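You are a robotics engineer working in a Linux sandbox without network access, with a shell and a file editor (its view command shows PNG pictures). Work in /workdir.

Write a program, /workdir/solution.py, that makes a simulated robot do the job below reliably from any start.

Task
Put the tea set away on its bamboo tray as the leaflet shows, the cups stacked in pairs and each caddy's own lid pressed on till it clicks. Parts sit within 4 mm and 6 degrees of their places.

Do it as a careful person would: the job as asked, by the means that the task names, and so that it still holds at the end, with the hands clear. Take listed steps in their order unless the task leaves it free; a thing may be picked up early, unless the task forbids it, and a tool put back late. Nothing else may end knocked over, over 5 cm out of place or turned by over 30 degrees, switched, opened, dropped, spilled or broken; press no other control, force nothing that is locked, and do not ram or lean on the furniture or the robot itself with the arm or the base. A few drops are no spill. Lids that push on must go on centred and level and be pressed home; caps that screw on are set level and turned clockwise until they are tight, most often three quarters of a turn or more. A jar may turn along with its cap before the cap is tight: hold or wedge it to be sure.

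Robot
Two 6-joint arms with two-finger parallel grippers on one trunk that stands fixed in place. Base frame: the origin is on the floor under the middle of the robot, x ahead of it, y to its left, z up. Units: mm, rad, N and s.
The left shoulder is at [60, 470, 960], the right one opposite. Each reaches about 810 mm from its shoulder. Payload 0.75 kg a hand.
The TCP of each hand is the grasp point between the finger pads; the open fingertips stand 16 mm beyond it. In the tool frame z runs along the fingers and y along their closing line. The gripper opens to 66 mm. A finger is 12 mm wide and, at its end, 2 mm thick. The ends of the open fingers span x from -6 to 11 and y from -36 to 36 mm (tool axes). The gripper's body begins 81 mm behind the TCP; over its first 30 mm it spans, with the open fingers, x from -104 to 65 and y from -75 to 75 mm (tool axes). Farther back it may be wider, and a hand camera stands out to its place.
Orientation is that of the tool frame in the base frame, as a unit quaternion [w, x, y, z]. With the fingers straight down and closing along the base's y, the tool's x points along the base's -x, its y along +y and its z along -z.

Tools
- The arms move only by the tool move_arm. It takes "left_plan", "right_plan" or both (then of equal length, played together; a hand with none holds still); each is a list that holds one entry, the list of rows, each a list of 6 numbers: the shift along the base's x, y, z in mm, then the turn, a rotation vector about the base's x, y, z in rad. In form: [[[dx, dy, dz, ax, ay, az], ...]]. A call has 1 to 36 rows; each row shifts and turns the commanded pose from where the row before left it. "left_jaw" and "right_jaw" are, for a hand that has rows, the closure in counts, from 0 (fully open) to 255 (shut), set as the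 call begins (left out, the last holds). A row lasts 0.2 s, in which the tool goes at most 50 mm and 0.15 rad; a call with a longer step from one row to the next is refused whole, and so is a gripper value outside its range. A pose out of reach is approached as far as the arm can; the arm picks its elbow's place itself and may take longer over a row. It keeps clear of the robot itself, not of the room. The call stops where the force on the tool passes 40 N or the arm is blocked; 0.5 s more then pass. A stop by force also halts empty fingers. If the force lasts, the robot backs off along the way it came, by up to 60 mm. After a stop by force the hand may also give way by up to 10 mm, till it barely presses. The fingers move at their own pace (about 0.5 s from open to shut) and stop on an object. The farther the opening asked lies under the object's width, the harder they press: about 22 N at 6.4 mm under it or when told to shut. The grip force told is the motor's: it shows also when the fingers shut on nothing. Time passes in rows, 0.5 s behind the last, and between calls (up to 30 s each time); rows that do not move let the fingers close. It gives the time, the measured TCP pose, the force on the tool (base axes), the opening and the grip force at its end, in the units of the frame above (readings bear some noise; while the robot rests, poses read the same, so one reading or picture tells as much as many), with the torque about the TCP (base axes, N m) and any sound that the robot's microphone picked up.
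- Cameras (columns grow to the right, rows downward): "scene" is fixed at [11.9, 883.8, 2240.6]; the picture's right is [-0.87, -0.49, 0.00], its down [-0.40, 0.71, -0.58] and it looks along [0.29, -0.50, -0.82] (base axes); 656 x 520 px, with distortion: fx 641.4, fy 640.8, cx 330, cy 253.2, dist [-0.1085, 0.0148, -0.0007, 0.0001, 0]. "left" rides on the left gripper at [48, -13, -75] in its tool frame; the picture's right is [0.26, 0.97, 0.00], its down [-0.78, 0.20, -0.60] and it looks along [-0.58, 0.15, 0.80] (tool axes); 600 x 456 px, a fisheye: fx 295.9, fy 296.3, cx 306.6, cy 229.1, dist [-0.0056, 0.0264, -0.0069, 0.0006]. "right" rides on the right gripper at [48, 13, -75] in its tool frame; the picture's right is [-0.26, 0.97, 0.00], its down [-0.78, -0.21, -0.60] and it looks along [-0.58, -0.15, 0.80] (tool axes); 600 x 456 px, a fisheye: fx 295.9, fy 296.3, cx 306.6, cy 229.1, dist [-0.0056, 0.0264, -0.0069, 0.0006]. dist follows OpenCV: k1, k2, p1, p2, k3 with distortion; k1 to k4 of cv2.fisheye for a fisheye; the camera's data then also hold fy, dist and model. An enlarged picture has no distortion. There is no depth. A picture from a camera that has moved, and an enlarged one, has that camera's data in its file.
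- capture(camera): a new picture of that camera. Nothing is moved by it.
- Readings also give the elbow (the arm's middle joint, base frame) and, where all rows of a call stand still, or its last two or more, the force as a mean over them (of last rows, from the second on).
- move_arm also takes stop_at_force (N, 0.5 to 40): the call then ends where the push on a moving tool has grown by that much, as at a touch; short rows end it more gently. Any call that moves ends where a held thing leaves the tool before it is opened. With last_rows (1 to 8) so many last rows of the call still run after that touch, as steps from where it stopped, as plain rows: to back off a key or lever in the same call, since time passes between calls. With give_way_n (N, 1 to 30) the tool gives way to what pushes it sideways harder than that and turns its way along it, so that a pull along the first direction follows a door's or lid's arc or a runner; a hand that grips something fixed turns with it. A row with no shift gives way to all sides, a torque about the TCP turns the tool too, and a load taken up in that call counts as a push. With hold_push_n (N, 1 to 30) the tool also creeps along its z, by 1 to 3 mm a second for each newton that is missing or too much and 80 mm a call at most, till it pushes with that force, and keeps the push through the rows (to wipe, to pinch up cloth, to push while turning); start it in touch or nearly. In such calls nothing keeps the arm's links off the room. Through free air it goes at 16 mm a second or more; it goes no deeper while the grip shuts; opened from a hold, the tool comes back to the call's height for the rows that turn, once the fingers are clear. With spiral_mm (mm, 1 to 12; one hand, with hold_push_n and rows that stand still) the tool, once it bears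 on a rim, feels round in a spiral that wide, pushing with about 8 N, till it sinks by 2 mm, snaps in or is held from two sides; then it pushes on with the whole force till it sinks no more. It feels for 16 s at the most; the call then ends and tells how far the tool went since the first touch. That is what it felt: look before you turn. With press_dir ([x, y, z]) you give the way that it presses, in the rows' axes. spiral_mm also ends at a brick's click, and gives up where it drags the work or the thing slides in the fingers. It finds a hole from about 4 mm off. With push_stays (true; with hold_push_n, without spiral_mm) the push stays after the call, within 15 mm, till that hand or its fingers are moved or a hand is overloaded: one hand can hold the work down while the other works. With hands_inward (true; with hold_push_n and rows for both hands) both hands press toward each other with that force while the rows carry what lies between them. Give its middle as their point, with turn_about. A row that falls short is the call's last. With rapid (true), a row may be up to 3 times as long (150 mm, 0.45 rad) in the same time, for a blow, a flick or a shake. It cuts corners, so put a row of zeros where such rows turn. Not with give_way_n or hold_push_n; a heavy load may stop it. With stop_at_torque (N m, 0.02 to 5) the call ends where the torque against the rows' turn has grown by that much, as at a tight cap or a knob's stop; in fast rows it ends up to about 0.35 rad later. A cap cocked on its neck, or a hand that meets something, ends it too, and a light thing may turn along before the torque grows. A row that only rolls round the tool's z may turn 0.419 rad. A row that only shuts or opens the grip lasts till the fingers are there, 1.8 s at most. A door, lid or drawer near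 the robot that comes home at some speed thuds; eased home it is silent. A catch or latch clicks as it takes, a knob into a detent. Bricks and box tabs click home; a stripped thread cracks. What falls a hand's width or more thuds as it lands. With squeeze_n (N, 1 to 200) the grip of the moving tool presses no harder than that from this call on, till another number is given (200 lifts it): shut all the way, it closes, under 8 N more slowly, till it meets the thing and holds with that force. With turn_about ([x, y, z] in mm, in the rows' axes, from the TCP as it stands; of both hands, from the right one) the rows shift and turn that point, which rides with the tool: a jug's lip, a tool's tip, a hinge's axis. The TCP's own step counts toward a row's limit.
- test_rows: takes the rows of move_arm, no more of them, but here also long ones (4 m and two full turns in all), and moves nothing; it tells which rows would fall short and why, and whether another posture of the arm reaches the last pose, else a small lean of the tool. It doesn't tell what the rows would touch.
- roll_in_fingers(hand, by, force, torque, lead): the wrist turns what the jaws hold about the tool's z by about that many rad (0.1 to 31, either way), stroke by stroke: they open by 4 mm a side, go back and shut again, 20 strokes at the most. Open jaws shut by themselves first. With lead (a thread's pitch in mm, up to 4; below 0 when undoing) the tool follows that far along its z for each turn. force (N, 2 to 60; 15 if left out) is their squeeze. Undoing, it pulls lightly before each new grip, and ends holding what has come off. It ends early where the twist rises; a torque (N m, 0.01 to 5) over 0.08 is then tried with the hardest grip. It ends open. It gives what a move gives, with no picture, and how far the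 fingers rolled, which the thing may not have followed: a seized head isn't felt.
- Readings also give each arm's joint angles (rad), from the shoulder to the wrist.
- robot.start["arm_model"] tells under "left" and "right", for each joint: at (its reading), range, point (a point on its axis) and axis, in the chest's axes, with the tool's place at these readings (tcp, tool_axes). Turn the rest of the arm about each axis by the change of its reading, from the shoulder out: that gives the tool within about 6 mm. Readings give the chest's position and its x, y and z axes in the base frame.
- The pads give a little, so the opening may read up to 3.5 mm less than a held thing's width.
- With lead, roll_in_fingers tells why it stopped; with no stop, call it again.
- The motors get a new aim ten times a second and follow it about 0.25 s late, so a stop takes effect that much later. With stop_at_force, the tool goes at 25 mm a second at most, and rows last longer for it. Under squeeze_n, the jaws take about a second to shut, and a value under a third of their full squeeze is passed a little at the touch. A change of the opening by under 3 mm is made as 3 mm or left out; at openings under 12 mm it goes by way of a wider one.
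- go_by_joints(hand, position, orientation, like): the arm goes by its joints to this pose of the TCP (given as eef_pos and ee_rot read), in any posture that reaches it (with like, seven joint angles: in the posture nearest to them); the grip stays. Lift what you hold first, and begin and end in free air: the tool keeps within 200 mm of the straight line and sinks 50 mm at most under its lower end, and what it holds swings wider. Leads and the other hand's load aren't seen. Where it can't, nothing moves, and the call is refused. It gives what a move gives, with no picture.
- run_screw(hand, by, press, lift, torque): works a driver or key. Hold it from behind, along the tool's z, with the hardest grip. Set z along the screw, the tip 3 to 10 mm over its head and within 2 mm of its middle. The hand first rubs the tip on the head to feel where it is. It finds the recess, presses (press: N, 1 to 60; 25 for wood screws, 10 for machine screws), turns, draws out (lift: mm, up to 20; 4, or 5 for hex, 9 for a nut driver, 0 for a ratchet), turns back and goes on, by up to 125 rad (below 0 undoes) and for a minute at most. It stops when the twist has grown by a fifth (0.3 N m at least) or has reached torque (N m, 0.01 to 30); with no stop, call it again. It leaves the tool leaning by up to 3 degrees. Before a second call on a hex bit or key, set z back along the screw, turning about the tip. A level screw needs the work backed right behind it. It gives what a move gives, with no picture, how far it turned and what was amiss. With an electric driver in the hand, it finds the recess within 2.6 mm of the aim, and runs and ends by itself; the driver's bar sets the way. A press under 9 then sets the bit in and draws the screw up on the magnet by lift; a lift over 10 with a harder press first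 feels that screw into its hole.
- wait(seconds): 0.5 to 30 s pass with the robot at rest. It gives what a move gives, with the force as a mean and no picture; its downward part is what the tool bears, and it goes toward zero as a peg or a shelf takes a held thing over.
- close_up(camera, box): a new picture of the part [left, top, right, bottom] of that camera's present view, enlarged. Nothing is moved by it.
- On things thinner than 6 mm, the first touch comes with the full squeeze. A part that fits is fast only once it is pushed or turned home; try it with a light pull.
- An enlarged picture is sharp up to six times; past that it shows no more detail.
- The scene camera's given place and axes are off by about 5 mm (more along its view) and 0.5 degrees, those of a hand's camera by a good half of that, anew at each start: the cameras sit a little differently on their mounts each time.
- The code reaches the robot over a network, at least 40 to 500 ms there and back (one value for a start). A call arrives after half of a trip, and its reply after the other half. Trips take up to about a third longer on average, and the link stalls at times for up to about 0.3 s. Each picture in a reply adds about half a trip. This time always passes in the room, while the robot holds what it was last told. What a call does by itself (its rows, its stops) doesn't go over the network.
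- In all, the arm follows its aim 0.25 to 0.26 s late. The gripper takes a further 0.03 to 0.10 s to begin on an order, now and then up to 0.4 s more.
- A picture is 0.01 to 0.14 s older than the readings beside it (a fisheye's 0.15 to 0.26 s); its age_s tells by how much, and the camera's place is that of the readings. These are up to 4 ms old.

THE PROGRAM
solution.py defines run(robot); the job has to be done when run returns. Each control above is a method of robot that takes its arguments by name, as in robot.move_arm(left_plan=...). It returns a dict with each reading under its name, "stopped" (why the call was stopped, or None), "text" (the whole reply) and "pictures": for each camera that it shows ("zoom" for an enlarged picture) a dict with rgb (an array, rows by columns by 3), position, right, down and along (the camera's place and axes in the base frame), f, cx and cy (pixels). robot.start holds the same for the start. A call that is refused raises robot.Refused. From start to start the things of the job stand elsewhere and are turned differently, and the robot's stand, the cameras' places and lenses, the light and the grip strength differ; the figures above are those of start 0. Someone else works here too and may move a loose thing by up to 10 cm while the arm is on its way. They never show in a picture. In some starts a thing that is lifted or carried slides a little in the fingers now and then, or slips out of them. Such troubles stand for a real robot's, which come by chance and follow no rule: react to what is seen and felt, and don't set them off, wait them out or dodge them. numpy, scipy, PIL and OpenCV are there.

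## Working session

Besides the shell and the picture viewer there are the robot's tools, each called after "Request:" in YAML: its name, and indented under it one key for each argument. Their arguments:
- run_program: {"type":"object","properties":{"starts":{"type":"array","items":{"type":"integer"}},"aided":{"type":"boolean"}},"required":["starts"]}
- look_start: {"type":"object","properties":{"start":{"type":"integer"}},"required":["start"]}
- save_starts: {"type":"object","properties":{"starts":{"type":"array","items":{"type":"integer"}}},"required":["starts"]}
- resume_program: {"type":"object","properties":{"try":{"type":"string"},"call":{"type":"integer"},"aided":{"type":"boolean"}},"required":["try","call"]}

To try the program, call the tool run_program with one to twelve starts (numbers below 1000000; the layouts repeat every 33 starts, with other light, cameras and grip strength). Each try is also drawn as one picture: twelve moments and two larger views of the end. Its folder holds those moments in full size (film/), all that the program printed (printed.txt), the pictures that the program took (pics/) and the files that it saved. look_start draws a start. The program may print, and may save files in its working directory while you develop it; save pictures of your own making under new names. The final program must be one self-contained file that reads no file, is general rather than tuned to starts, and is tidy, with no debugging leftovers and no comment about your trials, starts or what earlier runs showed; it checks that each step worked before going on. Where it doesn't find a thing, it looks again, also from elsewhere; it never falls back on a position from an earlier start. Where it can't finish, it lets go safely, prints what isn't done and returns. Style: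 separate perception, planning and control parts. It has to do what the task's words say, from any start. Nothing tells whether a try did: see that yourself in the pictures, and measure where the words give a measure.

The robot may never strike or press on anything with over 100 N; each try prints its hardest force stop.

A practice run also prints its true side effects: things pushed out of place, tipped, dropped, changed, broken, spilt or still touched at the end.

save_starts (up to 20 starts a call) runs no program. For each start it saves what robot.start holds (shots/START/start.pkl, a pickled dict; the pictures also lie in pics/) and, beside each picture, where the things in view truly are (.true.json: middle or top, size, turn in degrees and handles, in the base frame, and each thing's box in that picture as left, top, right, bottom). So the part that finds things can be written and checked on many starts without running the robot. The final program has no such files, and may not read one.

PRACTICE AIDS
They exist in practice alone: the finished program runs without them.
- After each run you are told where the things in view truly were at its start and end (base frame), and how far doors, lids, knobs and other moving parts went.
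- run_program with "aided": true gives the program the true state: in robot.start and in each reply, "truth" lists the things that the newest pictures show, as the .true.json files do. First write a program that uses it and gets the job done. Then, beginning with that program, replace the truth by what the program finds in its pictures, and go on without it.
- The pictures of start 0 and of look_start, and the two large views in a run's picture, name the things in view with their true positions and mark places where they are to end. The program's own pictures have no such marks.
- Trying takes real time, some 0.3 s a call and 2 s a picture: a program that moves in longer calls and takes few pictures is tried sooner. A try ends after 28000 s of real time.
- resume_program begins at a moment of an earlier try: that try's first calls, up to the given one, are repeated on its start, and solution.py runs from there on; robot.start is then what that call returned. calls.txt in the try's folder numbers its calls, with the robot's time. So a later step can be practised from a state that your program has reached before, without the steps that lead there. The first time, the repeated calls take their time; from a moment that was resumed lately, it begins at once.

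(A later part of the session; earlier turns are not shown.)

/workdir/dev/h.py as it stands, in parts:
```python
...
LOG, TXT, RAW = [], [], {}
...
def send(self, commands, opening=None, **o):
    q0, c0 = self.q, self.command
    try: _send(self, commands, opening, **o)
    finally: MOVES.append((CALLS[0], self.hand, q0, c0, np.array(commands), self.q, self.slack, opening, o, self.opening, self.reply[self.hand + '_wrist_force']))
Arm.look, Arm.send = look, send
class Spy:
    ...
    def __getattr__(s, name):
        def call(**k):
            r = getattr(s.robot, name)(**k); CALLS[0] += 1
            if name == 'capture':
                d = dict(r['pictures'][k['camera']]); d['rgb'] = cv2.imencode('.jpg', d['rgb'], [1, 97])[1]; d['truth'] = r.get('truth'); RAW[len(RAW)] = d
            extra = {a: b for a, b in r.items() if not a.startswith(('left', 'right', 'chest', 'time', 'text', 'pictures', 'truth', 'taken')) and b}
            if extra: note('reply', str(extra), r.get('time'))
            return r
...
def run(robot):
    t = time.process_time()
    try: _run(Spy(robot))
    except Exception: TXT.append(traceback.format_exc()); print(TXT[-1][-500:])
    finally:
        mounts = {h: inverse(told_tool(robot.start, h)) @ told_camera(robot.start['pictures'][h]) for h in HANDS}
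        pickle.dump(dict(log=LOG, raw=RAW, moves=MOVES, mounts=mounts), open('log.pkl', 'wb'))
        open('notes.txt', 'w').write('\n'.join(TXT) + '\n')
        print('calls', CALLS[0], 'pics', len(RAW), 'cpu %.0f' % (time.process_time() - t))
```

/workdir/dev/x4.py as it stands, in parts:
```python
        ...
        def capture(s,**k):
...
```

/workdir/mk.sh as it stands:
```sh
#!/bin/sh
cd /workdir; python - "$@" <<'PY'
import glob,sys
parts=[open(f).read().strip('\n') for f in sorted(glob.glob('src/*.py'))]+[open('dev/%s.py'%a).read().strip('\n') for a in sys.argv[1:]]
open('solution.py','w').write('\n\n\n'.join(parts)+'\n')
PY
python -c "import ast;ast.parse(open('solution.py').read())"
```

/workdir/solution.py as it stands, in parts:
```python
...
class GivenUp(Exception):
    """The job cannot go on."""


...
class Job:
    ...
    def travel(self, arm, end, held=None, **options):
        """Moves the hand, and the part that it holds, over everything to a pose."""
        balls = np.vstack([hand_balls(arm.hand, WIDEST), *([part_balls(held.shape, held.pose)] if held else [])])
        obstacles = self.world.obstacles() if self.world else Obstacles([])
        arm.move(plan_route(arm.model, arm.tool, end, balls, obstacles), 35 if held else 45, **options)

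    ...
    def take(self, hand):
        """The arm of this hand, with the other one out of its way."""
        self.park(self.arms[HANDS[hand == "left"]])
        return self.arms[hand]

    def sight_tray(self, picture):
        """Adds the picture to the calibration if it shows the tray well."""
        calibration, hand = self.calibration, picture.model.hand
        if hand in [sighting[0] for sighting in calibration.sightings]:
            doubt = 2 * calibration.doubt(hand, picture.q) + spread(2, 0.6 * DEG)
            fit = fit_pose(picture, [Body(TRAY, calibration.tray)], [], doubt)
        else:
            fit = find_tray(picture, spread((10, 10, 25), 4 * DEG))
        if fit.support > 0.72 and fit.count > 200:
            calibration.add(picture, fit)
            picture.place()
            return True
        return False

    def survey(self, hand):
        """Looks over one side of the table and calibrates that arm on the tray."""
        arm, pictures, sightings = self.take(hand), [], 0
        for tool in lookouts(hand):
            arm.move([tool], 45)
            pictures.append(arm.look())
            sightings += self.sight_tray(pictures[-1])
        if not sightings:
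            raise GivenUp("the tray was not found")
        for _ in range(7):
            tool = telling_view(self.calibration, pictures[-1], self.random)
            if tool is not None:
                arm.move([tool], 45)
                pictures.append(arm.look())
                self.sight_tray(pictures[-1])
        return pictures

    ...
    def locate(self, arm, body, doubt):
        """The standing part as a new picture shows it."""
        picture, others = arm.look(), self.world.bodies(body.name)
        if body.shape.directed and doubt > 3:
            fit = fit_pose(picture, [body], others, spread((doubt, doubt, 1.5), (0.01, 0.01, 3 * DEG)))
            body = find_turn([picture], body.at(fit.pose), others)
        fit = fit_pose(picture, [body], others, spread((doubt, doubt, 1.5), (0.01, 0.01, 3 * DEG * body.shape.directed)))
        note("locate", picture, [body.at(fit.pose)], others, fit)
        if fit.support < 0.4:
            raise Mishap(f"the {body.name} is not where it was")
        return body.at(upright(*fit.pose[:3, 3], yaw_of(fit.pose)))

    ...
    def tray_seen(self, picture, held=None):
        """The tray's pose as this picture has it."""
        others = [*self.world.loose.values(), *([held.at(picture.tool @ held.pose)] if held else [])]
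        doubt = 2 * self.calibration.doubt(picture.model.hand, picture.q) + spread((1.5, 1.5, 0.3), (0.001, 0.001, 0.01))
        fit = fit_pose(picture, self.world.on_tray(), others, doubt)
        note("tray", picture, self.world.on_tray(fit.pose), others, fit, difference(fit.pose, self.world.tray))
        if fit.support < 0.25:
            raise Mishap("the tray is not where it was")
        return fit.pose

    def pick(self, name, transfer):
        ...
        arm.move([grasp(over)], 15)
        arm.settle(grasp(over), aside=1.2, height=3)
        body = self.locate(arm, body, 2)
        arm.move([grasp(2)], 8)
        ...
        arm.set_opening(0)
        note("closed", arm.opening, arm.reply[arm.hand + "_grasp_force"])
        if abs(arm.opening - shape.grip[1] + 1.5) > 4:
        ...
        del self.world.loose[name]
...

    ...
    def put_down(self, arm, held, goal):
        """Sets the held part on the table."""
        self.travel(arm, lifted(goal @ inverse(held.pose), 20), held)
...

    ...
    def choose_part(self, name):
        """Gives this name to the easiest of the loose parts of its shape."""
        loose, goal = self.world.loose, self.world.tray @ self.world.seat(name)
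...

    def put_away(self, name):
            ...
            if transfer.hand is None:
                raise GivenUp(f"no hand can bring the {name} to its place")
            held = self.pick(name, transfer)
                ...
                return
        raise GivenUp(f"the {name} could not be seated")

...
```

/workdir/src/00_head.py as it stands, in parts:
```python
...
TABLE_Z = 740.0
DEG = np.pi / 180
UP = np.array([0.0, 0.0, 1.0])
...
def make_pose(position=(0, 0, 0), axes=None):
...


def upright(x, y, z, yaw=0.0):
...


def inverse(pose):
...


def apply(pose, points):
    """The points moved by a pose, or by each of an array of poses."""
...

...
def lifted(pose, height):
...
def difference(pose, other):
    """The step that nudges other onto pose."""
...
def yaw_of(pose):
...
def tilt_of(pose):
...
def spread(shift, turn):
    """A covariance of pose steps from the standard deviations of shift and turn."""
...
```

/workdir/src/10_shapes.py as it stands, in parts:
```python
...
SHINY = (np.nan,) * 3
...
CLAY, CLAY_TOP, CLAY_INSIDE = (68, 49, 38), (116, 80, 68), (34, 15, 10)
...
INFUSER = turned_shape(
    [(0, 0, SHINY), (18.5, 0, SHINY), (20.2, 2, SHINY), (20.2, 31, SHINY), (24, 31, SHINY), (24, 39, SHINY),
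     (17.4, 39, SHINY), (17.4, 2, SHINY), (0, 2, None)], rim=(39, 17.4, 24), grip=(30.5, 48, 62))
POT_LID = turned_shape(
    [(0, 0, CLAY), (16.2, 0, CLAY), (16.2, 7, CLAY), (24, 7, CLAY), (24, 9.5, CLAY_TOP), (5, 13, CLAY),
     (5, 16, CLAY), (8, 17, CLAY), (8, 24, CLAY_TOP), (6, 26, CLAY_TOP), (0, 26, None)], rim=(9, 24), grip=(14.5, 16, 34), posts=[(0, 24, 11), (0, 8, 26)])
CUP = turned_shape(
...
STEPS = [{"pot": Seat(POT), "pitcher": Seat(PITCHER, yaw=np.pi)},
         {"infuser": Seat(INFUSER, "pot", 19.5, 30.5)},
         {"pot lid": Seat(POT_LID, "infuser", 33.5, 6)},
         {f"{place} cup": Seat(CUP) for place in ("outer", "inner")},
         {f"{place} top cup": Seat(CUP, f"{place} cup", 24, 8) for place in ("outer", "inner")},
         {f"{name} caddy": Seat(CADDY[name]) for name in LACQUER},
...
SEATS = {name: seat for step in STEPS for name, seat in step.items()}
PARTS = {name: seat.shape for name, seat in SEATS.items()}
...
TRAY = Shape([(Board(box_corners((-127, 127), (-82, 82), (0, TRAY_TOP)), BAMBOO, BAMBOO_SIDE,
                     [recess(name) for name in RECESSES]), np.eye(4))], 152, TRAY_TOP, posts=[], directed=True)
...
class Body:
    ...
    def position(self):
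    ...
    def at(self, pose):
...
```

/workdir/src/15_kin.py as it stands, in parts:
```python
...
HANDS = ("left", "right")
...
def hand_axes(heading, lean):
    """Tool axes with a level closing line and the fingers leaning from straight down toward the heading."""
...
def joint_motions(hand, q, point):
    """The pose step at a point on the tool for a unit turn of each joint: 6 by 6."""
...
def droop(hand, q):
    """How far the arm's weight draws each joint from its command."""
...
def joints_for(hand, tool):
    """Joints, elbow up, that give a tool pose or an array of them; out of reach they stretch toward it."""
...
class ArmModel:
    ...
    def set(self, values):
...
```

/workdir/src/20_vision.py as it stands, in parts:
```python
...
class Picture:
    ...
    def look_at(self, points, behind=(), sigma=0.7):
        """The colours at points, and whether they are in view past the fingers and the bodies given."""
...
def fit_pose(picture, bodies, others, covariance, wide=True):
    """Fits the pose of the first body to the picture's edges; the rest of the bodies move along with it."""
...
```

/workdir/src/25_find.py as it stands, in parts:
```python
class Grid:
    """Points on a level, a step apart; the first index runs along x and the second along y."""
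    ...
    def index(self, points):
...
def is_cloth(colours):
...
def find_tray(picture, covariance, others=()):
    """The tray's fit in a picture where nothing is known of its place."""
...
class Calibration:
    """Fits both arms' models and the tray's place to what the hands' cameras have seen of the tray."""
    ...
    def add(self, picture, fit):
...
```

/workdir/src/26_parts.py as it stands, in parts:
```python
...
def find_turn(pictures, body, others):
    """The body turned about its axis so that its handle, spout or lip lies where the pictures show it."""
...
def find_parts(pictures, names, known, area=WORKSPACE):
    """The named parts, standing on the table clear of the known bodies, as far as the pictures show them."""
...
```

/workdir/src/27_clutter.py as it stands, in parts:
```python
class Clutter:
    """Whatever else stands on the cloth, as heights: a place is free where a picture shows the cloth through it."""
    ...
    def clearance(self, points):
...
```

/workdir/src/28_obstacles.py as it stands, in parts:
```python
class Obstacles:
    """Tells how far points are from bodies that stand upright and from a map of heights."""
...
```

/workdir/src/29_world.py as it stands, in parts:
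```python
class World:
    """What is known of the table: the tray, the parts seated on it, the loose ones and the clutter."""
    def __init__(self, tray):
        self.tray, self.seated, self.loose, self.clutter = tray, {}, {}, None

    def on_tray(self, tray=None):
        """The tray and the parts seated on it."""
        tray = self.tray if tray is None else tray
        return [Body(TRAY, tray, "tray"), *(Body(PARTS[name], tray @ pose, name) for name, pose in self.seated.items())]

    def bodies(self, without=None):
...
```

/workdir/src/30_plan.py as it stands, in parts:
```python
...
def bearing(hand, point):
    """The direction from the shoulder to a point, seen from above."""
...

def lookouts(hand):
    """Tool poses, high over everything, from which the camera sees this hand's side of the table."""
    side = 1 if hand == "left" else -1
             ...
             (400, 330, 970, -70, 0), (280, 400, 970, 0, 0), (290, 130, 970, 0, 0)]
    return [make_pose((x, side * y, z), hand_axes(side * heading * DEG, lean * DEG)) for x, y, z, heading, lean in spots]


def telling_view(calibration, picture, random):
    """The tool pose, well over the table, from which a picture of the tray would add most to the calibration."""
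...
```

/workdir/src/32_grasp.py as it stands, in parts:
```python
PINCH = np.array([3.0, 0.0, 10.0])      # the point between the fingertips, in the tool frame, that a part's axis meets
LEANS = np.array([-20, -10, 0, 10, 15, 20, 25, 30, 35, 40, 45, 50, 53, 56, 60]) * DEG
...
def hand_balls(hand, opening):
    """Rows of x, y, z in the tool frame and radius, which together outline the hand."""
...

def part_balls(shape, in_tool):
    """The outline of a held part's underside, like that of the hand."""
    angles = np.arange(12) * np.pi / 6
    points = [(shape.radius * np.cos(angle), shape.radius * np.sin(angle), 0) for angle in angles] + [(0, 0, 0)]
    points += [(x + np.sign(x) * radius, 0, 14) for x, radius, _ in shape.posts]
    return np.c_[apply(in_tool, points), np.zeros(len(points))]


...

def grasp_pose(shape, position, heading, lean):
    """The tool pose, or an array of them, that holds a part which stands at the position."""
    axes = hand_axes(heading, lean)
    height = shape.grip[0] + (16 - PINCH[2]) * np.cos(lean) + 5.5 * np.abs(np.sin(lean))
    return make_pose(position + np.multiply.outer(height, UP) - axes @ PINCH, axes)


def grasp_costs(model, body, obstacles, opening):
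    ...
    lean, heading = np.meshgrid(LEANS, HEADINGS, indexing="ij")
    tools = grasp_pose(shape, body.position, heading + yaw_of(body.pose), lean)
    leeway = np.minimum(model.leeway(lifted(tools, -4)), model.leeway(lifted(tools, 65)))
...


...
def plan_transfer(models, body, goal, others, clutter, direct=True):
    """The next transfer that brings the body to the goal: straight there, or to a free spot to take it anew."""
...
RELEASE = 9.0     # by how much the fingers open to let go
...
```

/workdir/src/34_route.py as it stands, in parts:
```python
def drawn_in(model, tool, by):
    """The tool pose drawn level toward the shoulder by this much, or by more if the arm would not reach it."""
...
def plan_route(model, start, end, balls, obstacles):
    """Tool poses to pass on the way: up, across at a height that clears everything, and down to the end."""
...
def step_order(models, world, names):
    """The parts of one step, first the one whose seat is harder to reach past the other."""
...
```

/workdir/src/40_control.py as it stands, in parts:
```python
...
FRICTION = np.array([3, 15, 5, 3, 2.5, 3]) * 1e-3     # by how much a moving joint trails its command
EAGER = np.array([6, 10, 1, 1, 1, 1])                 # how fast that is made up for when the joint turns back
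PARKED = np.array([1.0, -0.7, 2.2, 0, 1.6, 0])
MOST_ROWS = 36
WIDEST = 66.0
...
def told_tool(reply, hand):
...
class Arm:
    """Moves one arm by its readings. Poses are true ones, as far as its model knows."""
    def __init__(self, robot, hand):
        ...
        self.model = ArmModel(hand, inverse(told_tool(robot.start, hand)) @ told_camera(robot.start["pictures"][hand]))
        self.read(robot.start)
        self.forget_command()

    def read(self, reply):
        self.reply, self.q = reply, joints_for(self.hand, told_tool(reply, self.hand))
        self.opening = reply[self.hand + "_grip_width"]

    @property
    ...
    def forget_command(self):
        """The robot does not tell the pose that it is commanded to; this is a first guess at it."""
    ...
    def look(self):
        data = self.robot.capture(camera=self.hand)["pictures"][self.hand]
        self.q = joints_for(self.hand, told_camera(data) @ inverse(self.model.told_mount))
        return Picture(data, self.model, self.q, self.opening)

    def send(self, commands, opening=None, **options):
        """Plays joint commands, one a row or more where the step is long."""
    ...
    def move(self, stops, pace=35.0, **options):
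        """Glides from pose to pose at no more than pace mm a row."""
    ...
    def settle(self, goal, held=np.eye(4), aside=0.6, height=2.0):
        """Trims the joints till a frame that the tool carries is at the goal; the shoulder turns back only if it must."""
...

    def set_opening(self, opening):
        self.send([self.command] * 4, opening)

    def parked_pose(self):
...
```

View /workdir/view/a.png

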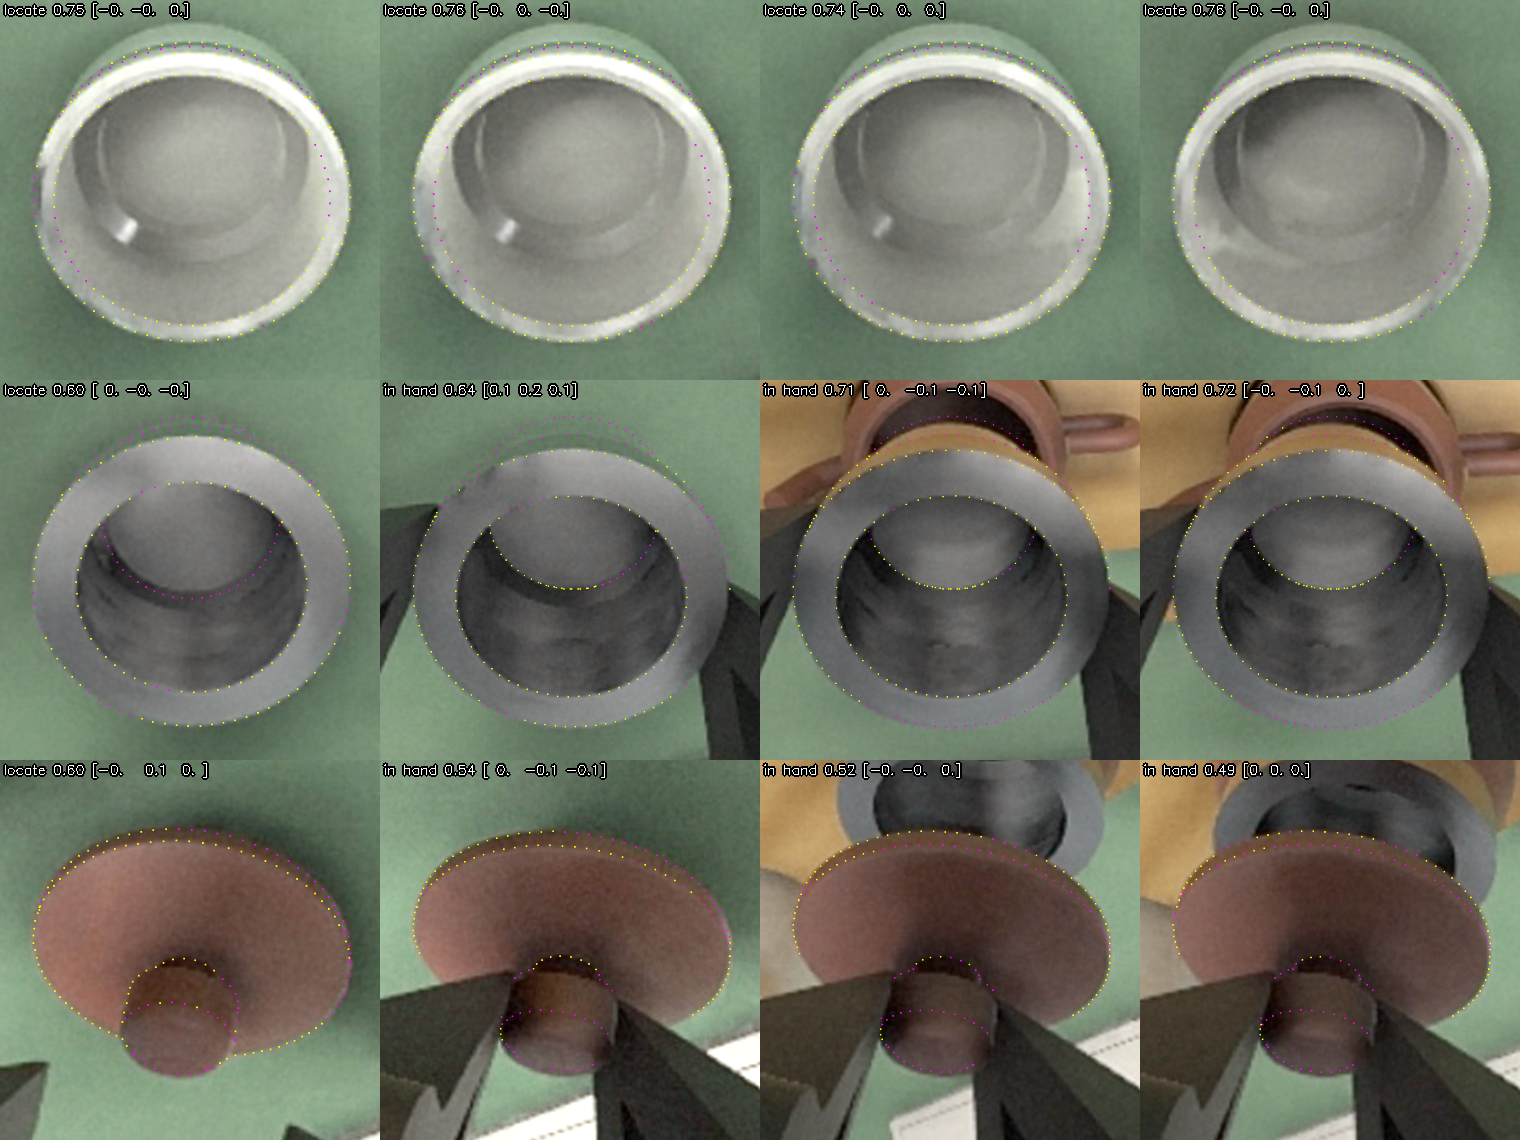

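```bash
cd /workdir && python - <<'E'
s=open('src/10_shapes.py').read()
s=s.replace("""[(0, 0, SHINY), (18.5, 0, SHINY), (20.2, 2, SHINY), (20.2, 31, SHINY), (24, 31, SHINY), (24, 39, SHINY),
     (17.4, 39, SHINY), (17.4, 2, SHINY), (0, 2, None)], rim=(39, 17.4, 24), grip=(30.5, 48, 62))""",
"""[(0, 0, SHINY), (17, 0, SHINY), (20.2, 4, SHINY), (20.2, 31.3, SHINY), (24, 31.3, SHINY), (24, 39, SHINY),
     (17.4, 39, SHINY), (17.4, 2.5, SHINY), (0, 2.5, None)], rim=(39, 17.4, 24), grip=(31.5, 48, 62))""")
s=s.replace("(8, 24, CLAY_TOP), (6, 26, CLAY_TOP), (0, 26, None)]","(8, 25, CLAY), (7, 26, CLAY), (0, 26, None)]")
open('src/10_shapes.py','w').write(s)

s=open('src/40_control.py').read()
s=s.replace('''PARKED =''','''STIFFNESS = np.array([43, 265, 227, 78, 37, 10]) * 1e3
PARKED =''')
s=s.replace('''        self.read(robot.start)
        self.forget_command()

    def read(self, reply):
        self.reply, self.q = reply, joints_for(self.hand, told_tool(reply, self.hand))
        self.opening = reply[self.hand + "_grip_width"]
''','''        self.load, self.heard = None, ""      # the part that it holds, with its pose in the tool frame
        self.read(robot.start)
        self.forget_command()

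    def read(self, reply):
        self.reply, self.q = reply, joints_for(self.hand, told_tool(reply, self.hand))
        self.opening = reply[self.hand + "_grip_width"]
        self.heard += reply.get("heard") or ""
''')
s=s.replace('''        data = self.robot.capture(camera=self.hand)["pictures"][self.hand]
''','''        reply = self.robot.capture(camera=self.hand)
        data, self.heard = reply["pictures"][self.hand], self.heard + (reply.get("heard") or "")
''')
s=s.replace('''                self.forget_command()
                raise''','''                self.forget_command()
                self.command = self.q
                raise''')
s=s.replace('''    def set_opening(self, opening):''','''    def bear_down(self, force, point, rest):
        """Pushes straight down with about this force at a point, by commanding the soft joints past their rest."""
        torques = -force * joint_motions(self.hand, rest + self.model.offsets, point)[2]
        self.slack = FRICTION * np.tanh(torques / 800)
        command = rest - droop(self.hand, rest) + torques / STIFFNESS + self.slack
        self.send([self.command + (command - self.command) * part for part in (1 / 3, 2 / 3, 1, 1)])

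    def relax(self):
        self.bear_down(0, np.zeros(3), self.q)

    def rise(self, height, **options):
        self.move([drawn_in(self.model, lifted(self.tool, height), 0)], 12, **options)

    def set_opening(self, opening):''')
open('src/40_control.py','w').write(s)

s=open('src/32_grasp.py').read()
s=s.replace('''def grasp_pose(shape, position, heading, lean):
    """The tool pose, or an array of them, that holds a part which stands at the position."""
    axes = hand_axes(heading, lean)
    height = shape.grip[0] + (16 - PINCH[2]) * np.cos(lean) + 5.5 * np.abs(np.sin(lean))
    return make_pose(position + np.multiply.outer(height, UP) - axes @ PINCH, axes)
''','''def grasp_pose(body, heading, lean):
    """The tool pose, or an array of them, that holds the body; heading and lean count from its own axes."""
    axes = hand_axes(heading, lean)
    height = body.shape.grip[0] + (16 - PINCH[2]) * np.cos(lean) + 5.5 * np.abs(np.sin(lean))
    return body.pose @ make_pose(np.multiply.outer(height, UP) - axes @ PINCH, axes)
''')
s=s.replace("tools = grasp_pose(shape, body.position, heading + yaw_of(body.pose), lean)","tools = grasp_pose(body, heading, lean)")
s+='''

def pressing_pose(models, point):
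    """The hand, and its pose with the shut fingertips on the point, that can press there most nearly upright."""
    best = (np.inf, None, None)
    for (hand, model), lean in itertools.product(models.items(), LEANS[LEANS > 0]):
        axes = hand_axes(bearing(hand, point), lean)
        tool = make_pose(point - axes @ FINGERTIP, axes)
        leeway = min(model.leeway(lifted(tool, -10)), model.leeway(lifted(tool, 45)))
        if leeway > 0:
            best = min(best, (lean + np.exp(-leeway / 0.08), hand, tool), key=lambda option: option[0])
    return best[1:]
'''
s=s.replace("LEANS =","FINGERTIP = np.array([8.0, 0.0, 16.0])  # the corner of the shut fingers that touches first\nLEANS =")
open('src/32_grasp.py','w').write(s)

s=open('src/29_world.py').read()
s=s.replace('''self.clutter = tray, {}, {}, None
''','''self.clutter = tray, {}, {}, None
        self.clicked = set()

    def undone(self, names=SEATS):
        return [name for name in names if name not in self.seated or SEATS[name].pressed and name not in self.clicked]
''')
open('src/29_world.py','w').write(s)

s=open('src/27_clutter.py').read()
s+='''

def strange_area(picture, centre, radius, known, clutter):
    """How much of the table round the centre, in square mm, shows neither cloth nor anything known."""
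    grid = Grid(centre[:2] - radius, centre[:2] + radius, 3)
    points = grid.at(TABLE_Z)
    colours, seen = picture.look_at(points, known, sigma=1.5)
    toward = (picture.eye - points) / (picture.eye[2] - TABLE_Z)
    for height in (0, 15, 30, 50, 70):
        seen &= Obstacles(known, clutter).clearance(points + height * toward) > 4
    seen &= (np.linalg.norm(grid.xy - centre[:2], axis=-1) < radius) & (clutter.inland[clutter.grid.index(points)] > 15)
    return ndimage.binary_opening(seen & ~is_cloth(colours), np.ones((3, 3))).sum() * grid.step ** 2
'''
open('src/27_clutter.py','w').write(s)

s=open('src/30_plan.py').read()
s=s.replace('''def lookouts(hand):
    """Tool poses, high over everything, from which the camera sees this hand's side of the table."""''','''def lookouts(hand, random=None):
    """Tool poses, high over everything, from which the camera sees this hand's side of the table."""''')
s=s.replace('''    return [make_pose((x, side * y, z)''','''    if random is not None:
        spots += random.uniform((-40, -60, -20, -40, 0), (30, 60, 0, 40, 10), (len(spots), 5))
    return [make_pose((x, side * y, z)''')
open('src/30_plan.py','w').write(s)
E
cat > src/50_task.py <<'E'
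class GivenUp(Exception):
    """The job cannot go on."""


class Mishap(Exception):
    """Something is not where or how it should be."""


def note(*values):
    pass


MOST_MISHAPS = 14
PRESS_FORCES = (6, 10, 14, 18, 22, 26, 30, 34)


class Job:
    def __init__(self, robot):
        self.robot = robot
        self.arms = {hand: Arm(robot, hand) for hand in HANDS}
        self.models = {hand: arm.model for hand, arm in self.arms.items()}
        self.calibration = Calibration(self.models)
        self.random = np.random.default_rng(0)
        self.world = None

    # Getting about

    def travel(self, arm, end, **options):
        """Moves the hand, and the part that it holds, over everything to a pose."""
        balls = np.vstack([hand_balls(arm.hand, WIDEST), *([part_balls(arm.load)] if arm.load else [])])
        obstacles = self.world.obstacles() if self.world else Obstacles([])
        arm.move(plan_route(arm.model, arm.tool, end, balls, obstacles), 35 if arm.load else 45, **options)

    def park(self, arm):
        if np.linalg.norm(arm.parked_pose()[:3, 3] - arm.tool[:3, 3]) > 40:
            self.travel(arm, arm.parked_pose(), opening=WIDEST)

    def take(self, hand):
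        """The arm of this hand, with the other one out of its way."""
        self.park(self.arms[HANDS[hand == "left"]])
        return self.arms[hand]

    # Taking stock

    def sight_tray(self, picture):
        """Adds the picture to the calibration if it shows the tray well."""
        calibration, hand = self.calibration, picture.model.hand
        if hand in [sighting[0] for sighting in calibration.sightings]:
            doubt = 2 * calibration.doubt(hand, picture.q) + spread(2, 0.6 * DEG)
            fit = fit_pose(picture, [Body(TRAY, calibration.tray)], [], doubt)
        else:
            fit = find_tray(picture, spread((10, 10, 25), 4 * DEG))
        if fit.support > 0.72 and fit.count > 200:
            calibration.add(picture, fit)
            picture.place()
            return True
        return False

    def calibrate(self, hand):
        """Looks over one side of the table and calibrates that arm on the tray. Returns the pictures."""
        arm, pictures, sightings = self.take(hand), [], 0
        for tool in lookouts(hand):
            arm.move([tool], 45)
            pictures.append(arm.look())
            sightings += self.sight_tray(pictures[-1])
        if not sightings:
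            raise GivenUp("the tray was not found")
        for _ in range(7):
            tool = telling_view(self.calibration, pictures[-1], self.random)
            if tool is not None:
                arm.move([tool], 45)
                pictures.append(arm.look())
                self.sight_tray(pictures[-1])
        return pictures

    def look_around(self):
        pictures = []
        for hand in sorted(HANDS, key=lambda hand: -self.arms[hand].tool[0, 3]):
            arm = self.take(hand)
            for number, tool in enumerate(lookouts(hand, self.random)):
                if number:
                    arm.move([tool], 45)
                else:
                    self.travel(arm, tool, opening=WIDEST)
                pictures.append(arm.look())
        return pictures

    def take_stock(self):
        """Finds the tray, the loose parts and the clutter, and looks again from elsewhere while parts are missing."""
        if self.world is None:
            pictures = [picture for hand in HANDS[::-1] for picture in self.calibrate(hand)]
            for picture in pictures:
                picture.place()
            self.world = World(self.calibration.tray)
        else:
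            pictures = self.look_around()
        world = self.world
        wanted = [name for name in PARTS if name not in world.seated]
        for again in (True, True, False):
            world.loose = find_parts(pictures, wanted, world.on_tray())
            world.clutter = Clutter(pictures, world.bodies())
            note("stock", pictures, world.bodies(), [name for name in wanted if name not in world.loose])
            if len(world.loose) == len(wanted) or not again:
                break
            pictures += self.look_around()

    # Looking closely

    def locate(self, arm, body, doubt):
        """The loose part as a new picture shows it."""
        picture, others = arm.look(), self.world.bodies(body.name)
        covariance = spread((doubt, doubt, 1.5), (0.01, 0.01, 3 * DEG * body.shape.directed))
        if body.shape.directed and doubt > 3:
            body = find_turn([picture], body.at(fit_pose(picture, [body], others, covariance).pose), others)
        fit = fit_pose(picture, [body], others, covariance)
        found = body.at(fit.pose if tilt_of(body.pose) > 2 * DEG else upright(*fit.pose[:3, 3], yaw_of(fit.pose)))
        strange = strange_area(picture, found.position, 70, [found, *others], self.world.clutter)
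        note("locate", picture, [body.at(fit.pose)], others, fit, difference(found.pose, body.pose), strange)
        if fit.support < 0.4:
            raise Mishap(f"the {body.name} is not where it was")
        return found

    def check_load(self, arm, picture, doubt):
        """Measures how the held part sits in the fingers."""
        name, load = arm.load.name, arm.load.at(picture.tool @ arm.load.pose)
        if abs(arm.opening - load.shape.grip[1] + 1.5) > 4:
            raise Mishap(f"the {name} is not in the fingers")
        turned = np.kron(np.eye(2), picture.tool[:3, :3])
        covariance = turned @ spread(np.array([1, 0.6, 1]) * doubt, np.array([0.01, 0.025, 0.01]) * doubt) @ turned.T
        fit = fit_pose(picture, [load], self.world.bodies(), covariance)
        note("in hand", picture, [load.at(fit.pose)], self.world.bodies(), fit, difference(fit.pose, load.pose))
        if fit.support < 0.25:
            raise Mishap(f"the {name} has shifted in the fingers")
        arm.load = load.at(inverse(picture.tool) @ fit.pose)

    def check_tray(self, arm, picture):
        """The tray's pose as this picture has it."""
        world = self.world
        others = [*world.loose.values(), *([arm.load.at(picture.tool @ arm.load.pose)] if arm.load else [])]
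        doubt = 2 * self.calibration.doubt(arm.hand, picture.q) + spread((1.5, 1.5, 0.3), (0.001, 0.001, 0.01))
        fit = fit_pose(picture, world.on_tray(), others, doubt)
        note("tray", picture, world.on_tray(fit.pose), others, fit, difference(fit.pose, world.tray))
        if fit.support < 0.3:
            raise Mishap("the tray is not where it was")
        world.tray = upright(*fit.pose[:2, 3], TABLE_Z, yaw_of(fit.pose))
        return fit.pose

    def check_seat(self, arm, name):
        """Whether a new picture shows the part in its seat. Its place is noted either way."""
        world, picture = self.world, arm.look()
        tray, expected = self.check_tray(arm, picture), world.seated[name]
        others = [body for body in world.on_tray(tray) if body.name != name]
        doubt = spread((1.5, 1.5, 3), (0.03, 0.03, 0.05 * PARTS[name].directed))
        fit = fit_pose(picture, [Body(PARTS[name], tray @ expected, name)], others, doubt)
        found, miss = inverse(tray) @ fit.pose, difference(inverse(tray) @ fit.pose, expected)
        note("seated", picture, [Body(PARTS[name], fit.pose, name)], others, fit, miss)
        if fit.support < 0.35:
            del world.seated[name]
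            raise Mishap(f"the {name} is not in its seat")
        if miss[2] > 3 + SEATS[name].pressed or tilt_of(found) > 4.5 * DEG or np.hypot(*miss[:2]) > 3.5:
            del world.seated[name]
            world.loose[name] = Body(PARTS[name], fit.pose, name)
            return False
        world.seated[name] = upright(*found[:2, 3], expected[2, 3], yaw_of(found))
        return True

    # Handling

    def pick(self, name, transfer):
        """Grasps a part and lifts it, unless it stands otherwise than the transfer was planned for."""
        arm, planned = self.take(transfer.hand), self.world.loose[name]
        shape = planned.shape

        def grasp(body, height):
            return lifted(grasp_pose(body, transfer.pick_heading, transfer.lean), height)

        over = shape.height - shape.grip[0] + 8
        self.travel(arm, grasp(planned, over + 35), opening=shape.grip[2])
        self.world.loose[name] = body = self.locate(arm, planned, 5)
        change = difference(body.pose, planned.pose)
        if np.hypot(*change[:2]) > 8 or abs(change[5]) > 8 * DEG:
            return False
        arm.move([grasp(body, over)], 15)
        arm.settle(grasp(body, over), aside=1.2, height=3)
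        body = self.locate(arm, body, 2)
        arm.move([grasp(body, 2)], 8)
        arm.settle(grasp(body, 0), aside=1.0, height=1.0)
        note("grasp", arm, difference(arm.tool, grasp(body, 0)))
        arm.load = body.at(inverse(arm.tool) @ body.pose)
        arm.load.pose[1, 3] = 0
        arm.set_opening(0)
        note("closed", arm.opening, arm.reply[arm.hand + "_grasp_force"])
        del self.world.loose[name]
        arm.rise(25)
        self.check_load(arm, arm.look(), 2)
        return True

    def lower(self, arm, goal, allowed):
        """Lowers the held part to the goal, bearing down lightly if it stays short. Returns by how much it does."""
        def short():
            return difference(arm.tool @ arm.load.pose, goal)[2]

        arm.move([lifted(goal @ inverse(arm.load.pose), -0.5)], 5, free=False)
        note("lowered", arm, difference(arm.tool @ arm.load.pose, goal))
        for force in (2, 4, 6):
            if short() > allowed:
                arm.bear_down(force, apply(arm.tool, arm.load.position), arm.q)
                note("borne", arm, force, difference(arm.tool @ arm.load.pose, goal))
        arm.relax()
        return short()

    def let_go(self, arm):
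        shape, arm.load = arm.load.shape, None
        arm.set_opening(shape.grip[1] + RELEASE)
        arm.rise(shape.height - shape.grip[0] + 25)

    def put_down(self, arm, goal):
        """Sets the held part on the table."""
        self.travel(arm, lifted(goal @ inverse(arm.load.pose), 20))
        self.check_load(arm, arm.look(), 2)
        self.lower(arm, lifted(goal, -0.5), 2.5)
        pose = arm.tool @ arm.load.pose
        body = arm.load.at(upright(*pose[:2, 3], TABLE_Z, yaw_of(pose)))
        self.let_go(arm)
        self.world.loose[body.name] = self.locate(arm, body, 2)

    def enter(self, arm, in_tray, depth):
        """Brings the held part into the mouth of its seat; where it meets the rim, lifts it and aims anew."""
        for attempt in range(9):
            picture = arm.look()
            self.check_load(arm, picture, 1 if attempt else 2)
            goal = self.check_tray(arm, picture) @ in_tray
            aside = 1.2 * (attempt > 2) * np.array([np.cos(2.4 * attempt), np.sin(2.4 * attempt), 0])
            mouth = make_pose(aside + depth * UP) @ goal
            gap = 3.5 if attempt else 10
            arm.move([lifted(mouth @ inverse(arm.load.pose), gap + 1)], 6)
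            arm.settle(lifted(mouth, gap), arm.load.pose, 0.5 if attempt else 1.0, 1.5 if attempt else 2.5)
            note("hover", arm, difference(arm.tool @ arm.load.pose, lifted(mouth, gap)))
            if attempt:
                arm.move([lifted(mouth @ inverse(arm.load.pose), -6)], 3, free=False)
                miss = difference(arm.tool @ arm.load.pose, mouth)
                note("entered", arm, miss)
                if miss[2] < -2.5:
                    return goal
                arm.move([lifted(mouth @ inverse(arm.load.pose), 8)], 5, free=False)
        raise Mishap(f"the {arm.load.name} does not go into its seat")

    def put_in(self, arm, goal):
        """Sets the held part in its seat and checks that it sits there."""
        name, seat, in_tray = arm.load.name, SEATS[arm.load.name], inverse(self.world.tray) @ goal
        self.travel(arm, lifted(goal @ inverse(arm.load.pose), seat.depth + 22))
        arm.heard = ""
        self.lower(arm, self.enter(arm, in_tray, seat.depth), 2.5 + seat.pressed)
        self.let_go(arm)
        self.world.seated[name] = in_tray
        if "snap" in arm.heard:
            self.world.clicked.add(name)
        self.check_seat(arm, name)

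    def press(self, name):
        """Presses on the middle of a lid with the shut fingertips, harder and harder, till it clicks."""
        world = self.world
        hand, tool = pressing_pose(self.models, apply(world.tray @ world.seated[name], UP * PARTS[name].height))
        if hand is None:
            raise GivenUp(f"no hand can press the {name}")
        arm, tip = self.take(hand), make_pose(FINGERTIP)
        self.travel(arm, lifted(tool, 30), opening=50)
        if not self.check_seat(arm, name):
            return
        top = apply(self.check_tray(arm, arm.look()) @ world.seated[name], UP * PARTS[name].height)
        touch = make_pose(top, tool[:3, :3])
        arm.move([lifted(touch @ inverse(tip), 9)], 5, opening=0)
        arm.settle(lifted(touch, 8), tip, 1.0)
        arm.move([lifted(touch @ inverse(tip), -2)], 3, free=False)
        rest, point, arm.heard = arm.q, apply(arm.tool, FINGERTIP), ""
        for force in PRESS_FORCES:
            arm.bear_down(force, point, rest)
            gone = apply(arm.tool, FINGERTIP) - top
            note("press", arm, force, gone.round(1), arm.reply[hand + "_wrist_force"])
            if "snap" in arm.heard or np.hypot(*gone[:2]) > 8:
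                break
        arm.relax()
        arm.rise(35)
        arm.set_opening(50)
        if self.check_seat(arm, name) and "snap" in arm.heard:
            world.clicked.add(name)

    # The job

    def choose_part(self, name):
        """Gives this name to the easiest of the loose parts of its shape."""
        loose, goal = self.world.loose, self.world.tray @ self.world.seat(name)
        alike = [other for other in loose if PARTS[other] is PARTS[name]]
        if not alike:
            raise GivenUp(f"the {name} was not found")
        if alike != [name]:
            best = min(alike, key=lambda other: plan_transfer(
                self.models, loose[other], goal, self.world.bodies(other), self.world.clutter).cost)
            chosen = loose.pop(best)
            if name in loose:
                loose[best] = Body(chosen.shape, loose[name].pose, best)
            loose[name] = Body(chosen.shape, chosen.pose, name)

    def bring(self, name):
        """Takes the part to its seat, or to a spot from where it can get there."""
        world = self.world
        transfer = plan_transfer(self.models, world.loose[name], world.tray @ world.seat(name), world.bodies(name),
                                 world.clutter)
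        note("plan", name, transfer)
        if transfer.hand is None:
            raise GivenUp(f"no hand can bring the {name} to its place")
        if self.pick(name, transfer):
            place = self.put_down if transfer.goal[2, 3] < TABLE_Z + 5 else self.put_in
            place(self.arms[transfer.hand], transfer.goal)

    def put_away(self, name):
        world = self.world
        if name not in world.seated:
            self.choose_part(name)
        for _ in range(10):
            if name not in world.seated:
                self.bring(name)
            elif world.undone([name]):
                self.press(name)
            else:
                return
        raise GivenUp(f"the {name} could not be seated")

    def free_hands(self):
        """After a mishap: sets down what is still held, opens the fingers and raises the hands."""
        for arm in self.arms.values():
            arm.relax()
            if arm.load and arm.opening > 5:
                raise GivenUp("holding")
            arm.load = None
            if arm.tool[2, 3] < TABLE_Z + 150:
                arm.rise(50)

    def work(self):
        for mishaps in range(MOST_MISHAPS):
            try:
                if mishaps:
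                    self.free_hands()
                self.take_stock()
                for step in STEPS:
                    for name in step_order(self.models, self.world, self.world.undone(step)):
                        self.put_away(name)
                break
            except (Mishap, Stopped) as trouble:
                print(f"Taking stock again: {trouble}")
                note("mishap", str(trouble))
        for arm in self.arms.values():
            self.park(arm)


def run(robot):
    Job(robot).work()
E
python - <<'E'
s=open('/workdir/src/32_grasp.py').read()
s=s.replace('''def part_balls(shape, in_tool):
    """The outline of a held part's underside, like that of the hand."""
    angles = np.arange(12) * np.pi / 6
''','''def part_balls(load):
    """The outline of a held part's underside, like that of the hand."""
    shape, angles = load.shape, np.arange(12) * np.pi / 6
''').replace("apply(in_tool, points)","apply(load.pose, points)")
open('/workdir/src/32_grasp.py','w').write(s)
s=open('/workdir/dev/h.py').read()
s=s.replace("print(TXT[-1][-500:])","print(TXT[-1][-200:])").replace("if extra: note('reply', str(extra), r.get('time'))","extra = {a: b for a, b in extra.items() if not a.startswith(('stops so', 'stopped in'))}\n            if extra: note('reply', str(extra), r.get('time'))")
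open('/workdir/dev/h.py','w').write(s)
E
echo 'STEPS[:] = STEPS[-2:]' > dev/x8.py; ./mk.sh h x8
```

```text
(no output)
```

Request:
run_program:
  starts: [2,28,5,21]

```text
start 2: the program ran to its end; ended at 426 s after 198 calls; force stops 0; side effects: none; picture: runs/016_start2/film.png
truly, at the start (base frame, mm): bamboo tea tray middle [500.0, 45.0, 753.0], turned 1.0 degrees; small clay pot middle [547.0, 292.0, 765.0], turned 130.0 degrees; steel infuser middle [440.0, 354.0, 759.0], turned -52.0 degrees; clay pot lid middle [401.0, 215.0, 753.0], turned 79.0 degrees; small pitcher middle [316.0, 258.0, 771.0], turned 68.0 degrees; tasting cup middle [303.0, 114.0, 756.0], turned 130.0 degrees; tasting cup middle [354.0, -145.0, 756.0], turned -79.0 degrees; tasting cup middle [492.0, -201.0, 756.0], turned 142.0 degrees; tasting cup middle [517.0, -278.0, 756.0], turned -74.0 degrees; green caddy middle [278.0, -191.0, 771.0], turned 94.0 degrees; red caddy middle [602.0, -267.0, 771.0], turned -3.0 degrees; green caddy lid middle [327.0, -278.0, 748.0], turned 107.0 degrees; red caddy lid middle [296.0, -12.0, 748.0], turned 164.0 degrees; battery candle middle [388.0, 415.0, 775.0], turned -90.0 degrees
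truly, at the end (base frame, mm): bamboo tea tray middle [500.0, 46.0, 753.0], turned 1.0 degrees; small clay pot middle [547.0, 292.0, 765.0], turned 130.0 degrees; steel infuser middle [440.0, 354.0, 759.0], turned -52.0 degrees; clay pot lid middle [401.0, 215.0, 753.0], turned 79.0 degrees; small pitcher middle [316.0, 258.0, 771.0], turned 68.0 degrees; tasting cup middle [303.0, 114.0, 756.0], turned 130.0 degrees; tasting cup middle [354.0, -145.0, 756.0], turned -79.0 degrees; tasting cup middle [492.0, -201.0, 756.0], turned 142.0 degrees; tasting cup middle [517.0, -278.0, 756.0], turned -74.0 degrees; green caddy middle [533.0, 3.0, 781.0], turned 138.0 degrees; red caddy middle [593.0, 4.0, 781.0], turned 59.0 degrees; green caddy lid middle [533.0, 3.0, 808.0], turned 60.0 degrees; red caddy lid middle [593.0, 4.0, 808.0], turned 143.0 degrees; battery candle middle [388.0, 415.0, 775.0], turned -90.0 degrees; gourd finial middle [308.0, 525.0, 759.0], turned -90.0 degrees; candle cup middle [373.0, 485.0, 757.0], turned -90.0 degrees
calls 198 pics 58 cpu 37

start 28: the program ran to its end; ended at 409 s after 199 calls; force stops 0; side effects: none; picture: runs/016_start28/film.png
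truly, at the start (base frame, mm): bamboo tea tray middle [493.0, 195.0, 753.0], turned -90.0 degrees; small clay pot middle [429.0, 470.0, 765.0], turned -55.0 degrees; steel infuser middle [597.0, 370.0, 759.0], turned -109.0 degrees; clay pot lid middle [631.0, 108.0, 753.0], turned 170.0 degrees; small pitcher middle [325.0, 446.0, 771.0], turned -6.0 degrees; tasting cup middle [326.0, 333.0, 756.0], turned 37.0 degrees; tasting cup middle [340.0, 153.0, 756.0], turned -69.0 degrees; tasting cup middle [338.0, 228.0, 756.0], turned 3.0 degrees; tasting cup middle [319.0, 68.0, 756.0], turned -14.0 degrees; green caddy middle [385.0, -99.0, 771.0], turned -5.0 degrees; red caddy middle [604.0, -35.0, 771.0], turned 17.0 degrees; green caddy lid middle [467.0, -57.0, 748.0], turned 8.0 degrees; red caddy lid middle [314.0, -60.0, 748.0], turned 116.0 degrees; battery candle middle [388.0, 615.0, 775.0], turned -90.0 degrees
truly, at the end (base frame, mm): bamboo tea tray middle [493.0, 196.0, 753.0], turned -90.0 degrees; small clay pot middle [429.0, 470.0, 765.0], turned -55.0 degrees; steel infuser middle [597.0, 370.0, 759.0], turned -109.0 degrees; clay pot lid middle [631.0, 108.0, 753.0], turned 170.0 degrees; small pitcher middle [325.0, 446.0, 771.0], turned -6.0 degrees; tasting cup middle [326.0, 333.0, 756.0], turned 37.0 degrees; tasting cup middle [340.0, 153.0, 756.0], turned -69.0 degrees; tasting cup middle [338.0, 228.0, 756.0], turned 3.0 degrees; tasting cup middle [319.0, 68.0, 756.0], turned -14.0 degrees; green caddy middle [448.0, 164.0, 781.0], turned 35.0 degrees; red caddy middle [449.0, 103.0, 781.0], turned 35.0 degrees; green caddy lid middle [448.0, 164.0, 808.0], turned 56.0 degrees; red caddy lid middle [449.0, 103.0, 808.0], turned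 140.0 degrees
calls 199 pics 58 cpu 38

start 5: the program ran to its end; ended at 409 s after 220 calls; force stops 0; side effects: none; picture: runs/016_start5/film.png
truly, at the start (base frame, mm): bamboo tea tray middle [491.0, 43.0, 753.0], turned 179.0 degrees; small clay pot middle [529.0, 389.0, 765.0], turned -18.0 degrees; steel infuser middle [412.0, 395.0, 759.0], turned -177.0 degrees; clay pot lid middle [321.0, 262.0, 753.0], turned 146.0 degrees; small pitcher middle [536.0, 191.0, 771.0], turned -61.0 degrees; tasting cup middle [472.0, 286.0, 756.0], turned -128.0 degrees; tasting cup middle [318.0, 168.0, 756.0], turned -86.0 degrees; tasting cup middle [279.0, 35.0, 756.0], turned -180.0 degrees; tasting cup middle [286.0, -120.0, 756.0], turned -32.0 degrees; green caddy middle [444.0, -92.0, 771.0], turned 104.0 degrees; red caddy middle [599.0, -214.0, 771.0], turned 136.0 degrees; green caddy lid middle [346.0, -250.0, 748.0], turned -74.0 degrees; red caddy lid middle [494.0, -168.0, 748.0], turned -87.0 degrees; battery candle middle [388.0, 465.0, 775.0], turned -90.0 degrees; candle cup middle [373.0, 535.0, 757.0], turned -90.0 degrees; gourd finial middle [308.0, 575.0, 759.0], turned -90.0 degrees
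truly, at the end (base frame, mm): bamboo tea tray middle [491.0, 43.0, 753.0], turned 179.0 degrees; small clay pot middle [529.0, 389.0, 765.0], turned -18.0 degrees; steel infuser middle [412.0, 395.0, 759.0], turned -177.0 degrees; clay pot lid middle [321.0, 262.0, 753.0], turned 146.0 degrees; small pitcher middle [536.0, 191.0, 771.0], turned -61.0 degrees; tasting cup middle [472.0, 286.0, 756.0], turned -128.0 degrees; tasting cup middle [318.0, 168.0, 756.0], turned -86.0 degrees; tasting cup middle [279.0, 35.0, 756.0], turned -180.0 degrees; tasting cup middle [286.0, -120.0, 756.0], turned -32.0 degrees; green caddy middle [459.0, 89.0, 781.0], turned 155.0 degrees; red caddy middle [399.0, 89.0, 781.0], turned 171.0 degrees; green caddy lid middle [459.0, 89.0, 808.0], turned -9.0 degrees; red caddy lid middle [399.0, 89.0, 808.0], turned -33.0 degrees; battery candle middle [388.0, 465.0, 775.0], turned -90.0 degrees; gourd finial middle [308.0, 575.0, 759.0], turned -90.0 degrees; candle cup middle [373.0, 535.0, 757.0], turned -90.0 degrees
calls 220 pics 63 cpu 39

start 21: the program ran to its end; ended at 389 s after 208 calls; force stops 0; side effects: none; picture: runs/016_start21/film.png
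truly, at the start (base frame, mm): bamboo tea tray middle [517.0, 22.0, 753.0], turned -91.0 degrees; small clay pot middle [515.0, 265.0, 765.0], turned 86.0 degrees; steel infuser middle [319.0, 49.0, 759.0], turned 45.0 degrees; clay pot lid middle [407.0, 213.0, 753.0], turned 77.0 degrees; small pitcher middle [395.0, 289.0, 771.0], turned -96.0 degrees; tasting cup middle [292.0, 321.0, 756.0], turned 120.0 degrees; tasting cup middle [287.0, -33.0, 756.0], turned -40.0 degrees; tasting cup middle [407.0, -230.0, 756.0], turned -31.0 degrees; tasting cup middle [376.0, -84.0, 756.0], turned -112.0 degrees; green caddy middle [501.0, -164.0, 771.0], turned 28.0 degrees; red caddy middle [626.0, -290.0, 771.0], turned 61.0 degrees; green caddy lid middle [419.0, -335.0, 748.0], turned 26.0 degrees; red caddy lid middle [315.0, -211.0, 748.0], turned 107.0 degrees; leaflet middle [734.0, 11.0, 873.0], turned -89.0 degrees
truly, at the end (base frame, mm): bamboo tea tray middle [516.0, 22.0, 753.0], turned -91.0 degrees; small clay pot middle [515.0, 265.0, 765.0], turned 86.0 degrees; steel infuser middle [319.0, 49.0, 759.0], turned 45.0 degrees; clay pot lid middle [407.0, 213.0, 753.0], turned 77.0 degrees; small pitcher middle [395.0, 289.0, 771.0], turned -96.0 degrees; tasting cup middle [292.0, 321.0, 756.0], turned 120.0 degrees; tasting cup middle [287.0, -33.0, 756.0], turned -40.0 degrees; tasting cup middle [407.0, -230.0, 756.0], turned -31.0 degrees; tasting cup middle [376.0, -84.0, 756.0], turned -112.0 degrees; green caddy middle [471.0, -11.0, 781.0], turned 37.0 degrees; red caddy middle [470.0, -71.0, 781.0], turned 96.0 degrees; green caddy lid middle [471.0, -11.0, 808.0], turned 24.0 degrees; red caddy lid middle [470.0, -71.0, 808.0], turned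 112.0 degrees; battery candle middle [388.0, 415.0, 775.0], turned -90.0 degrees; candle cup middle [373.0, 485.0, 757.0], turned -90.0 degrees
calls 208 pics 59 cpu 40
```

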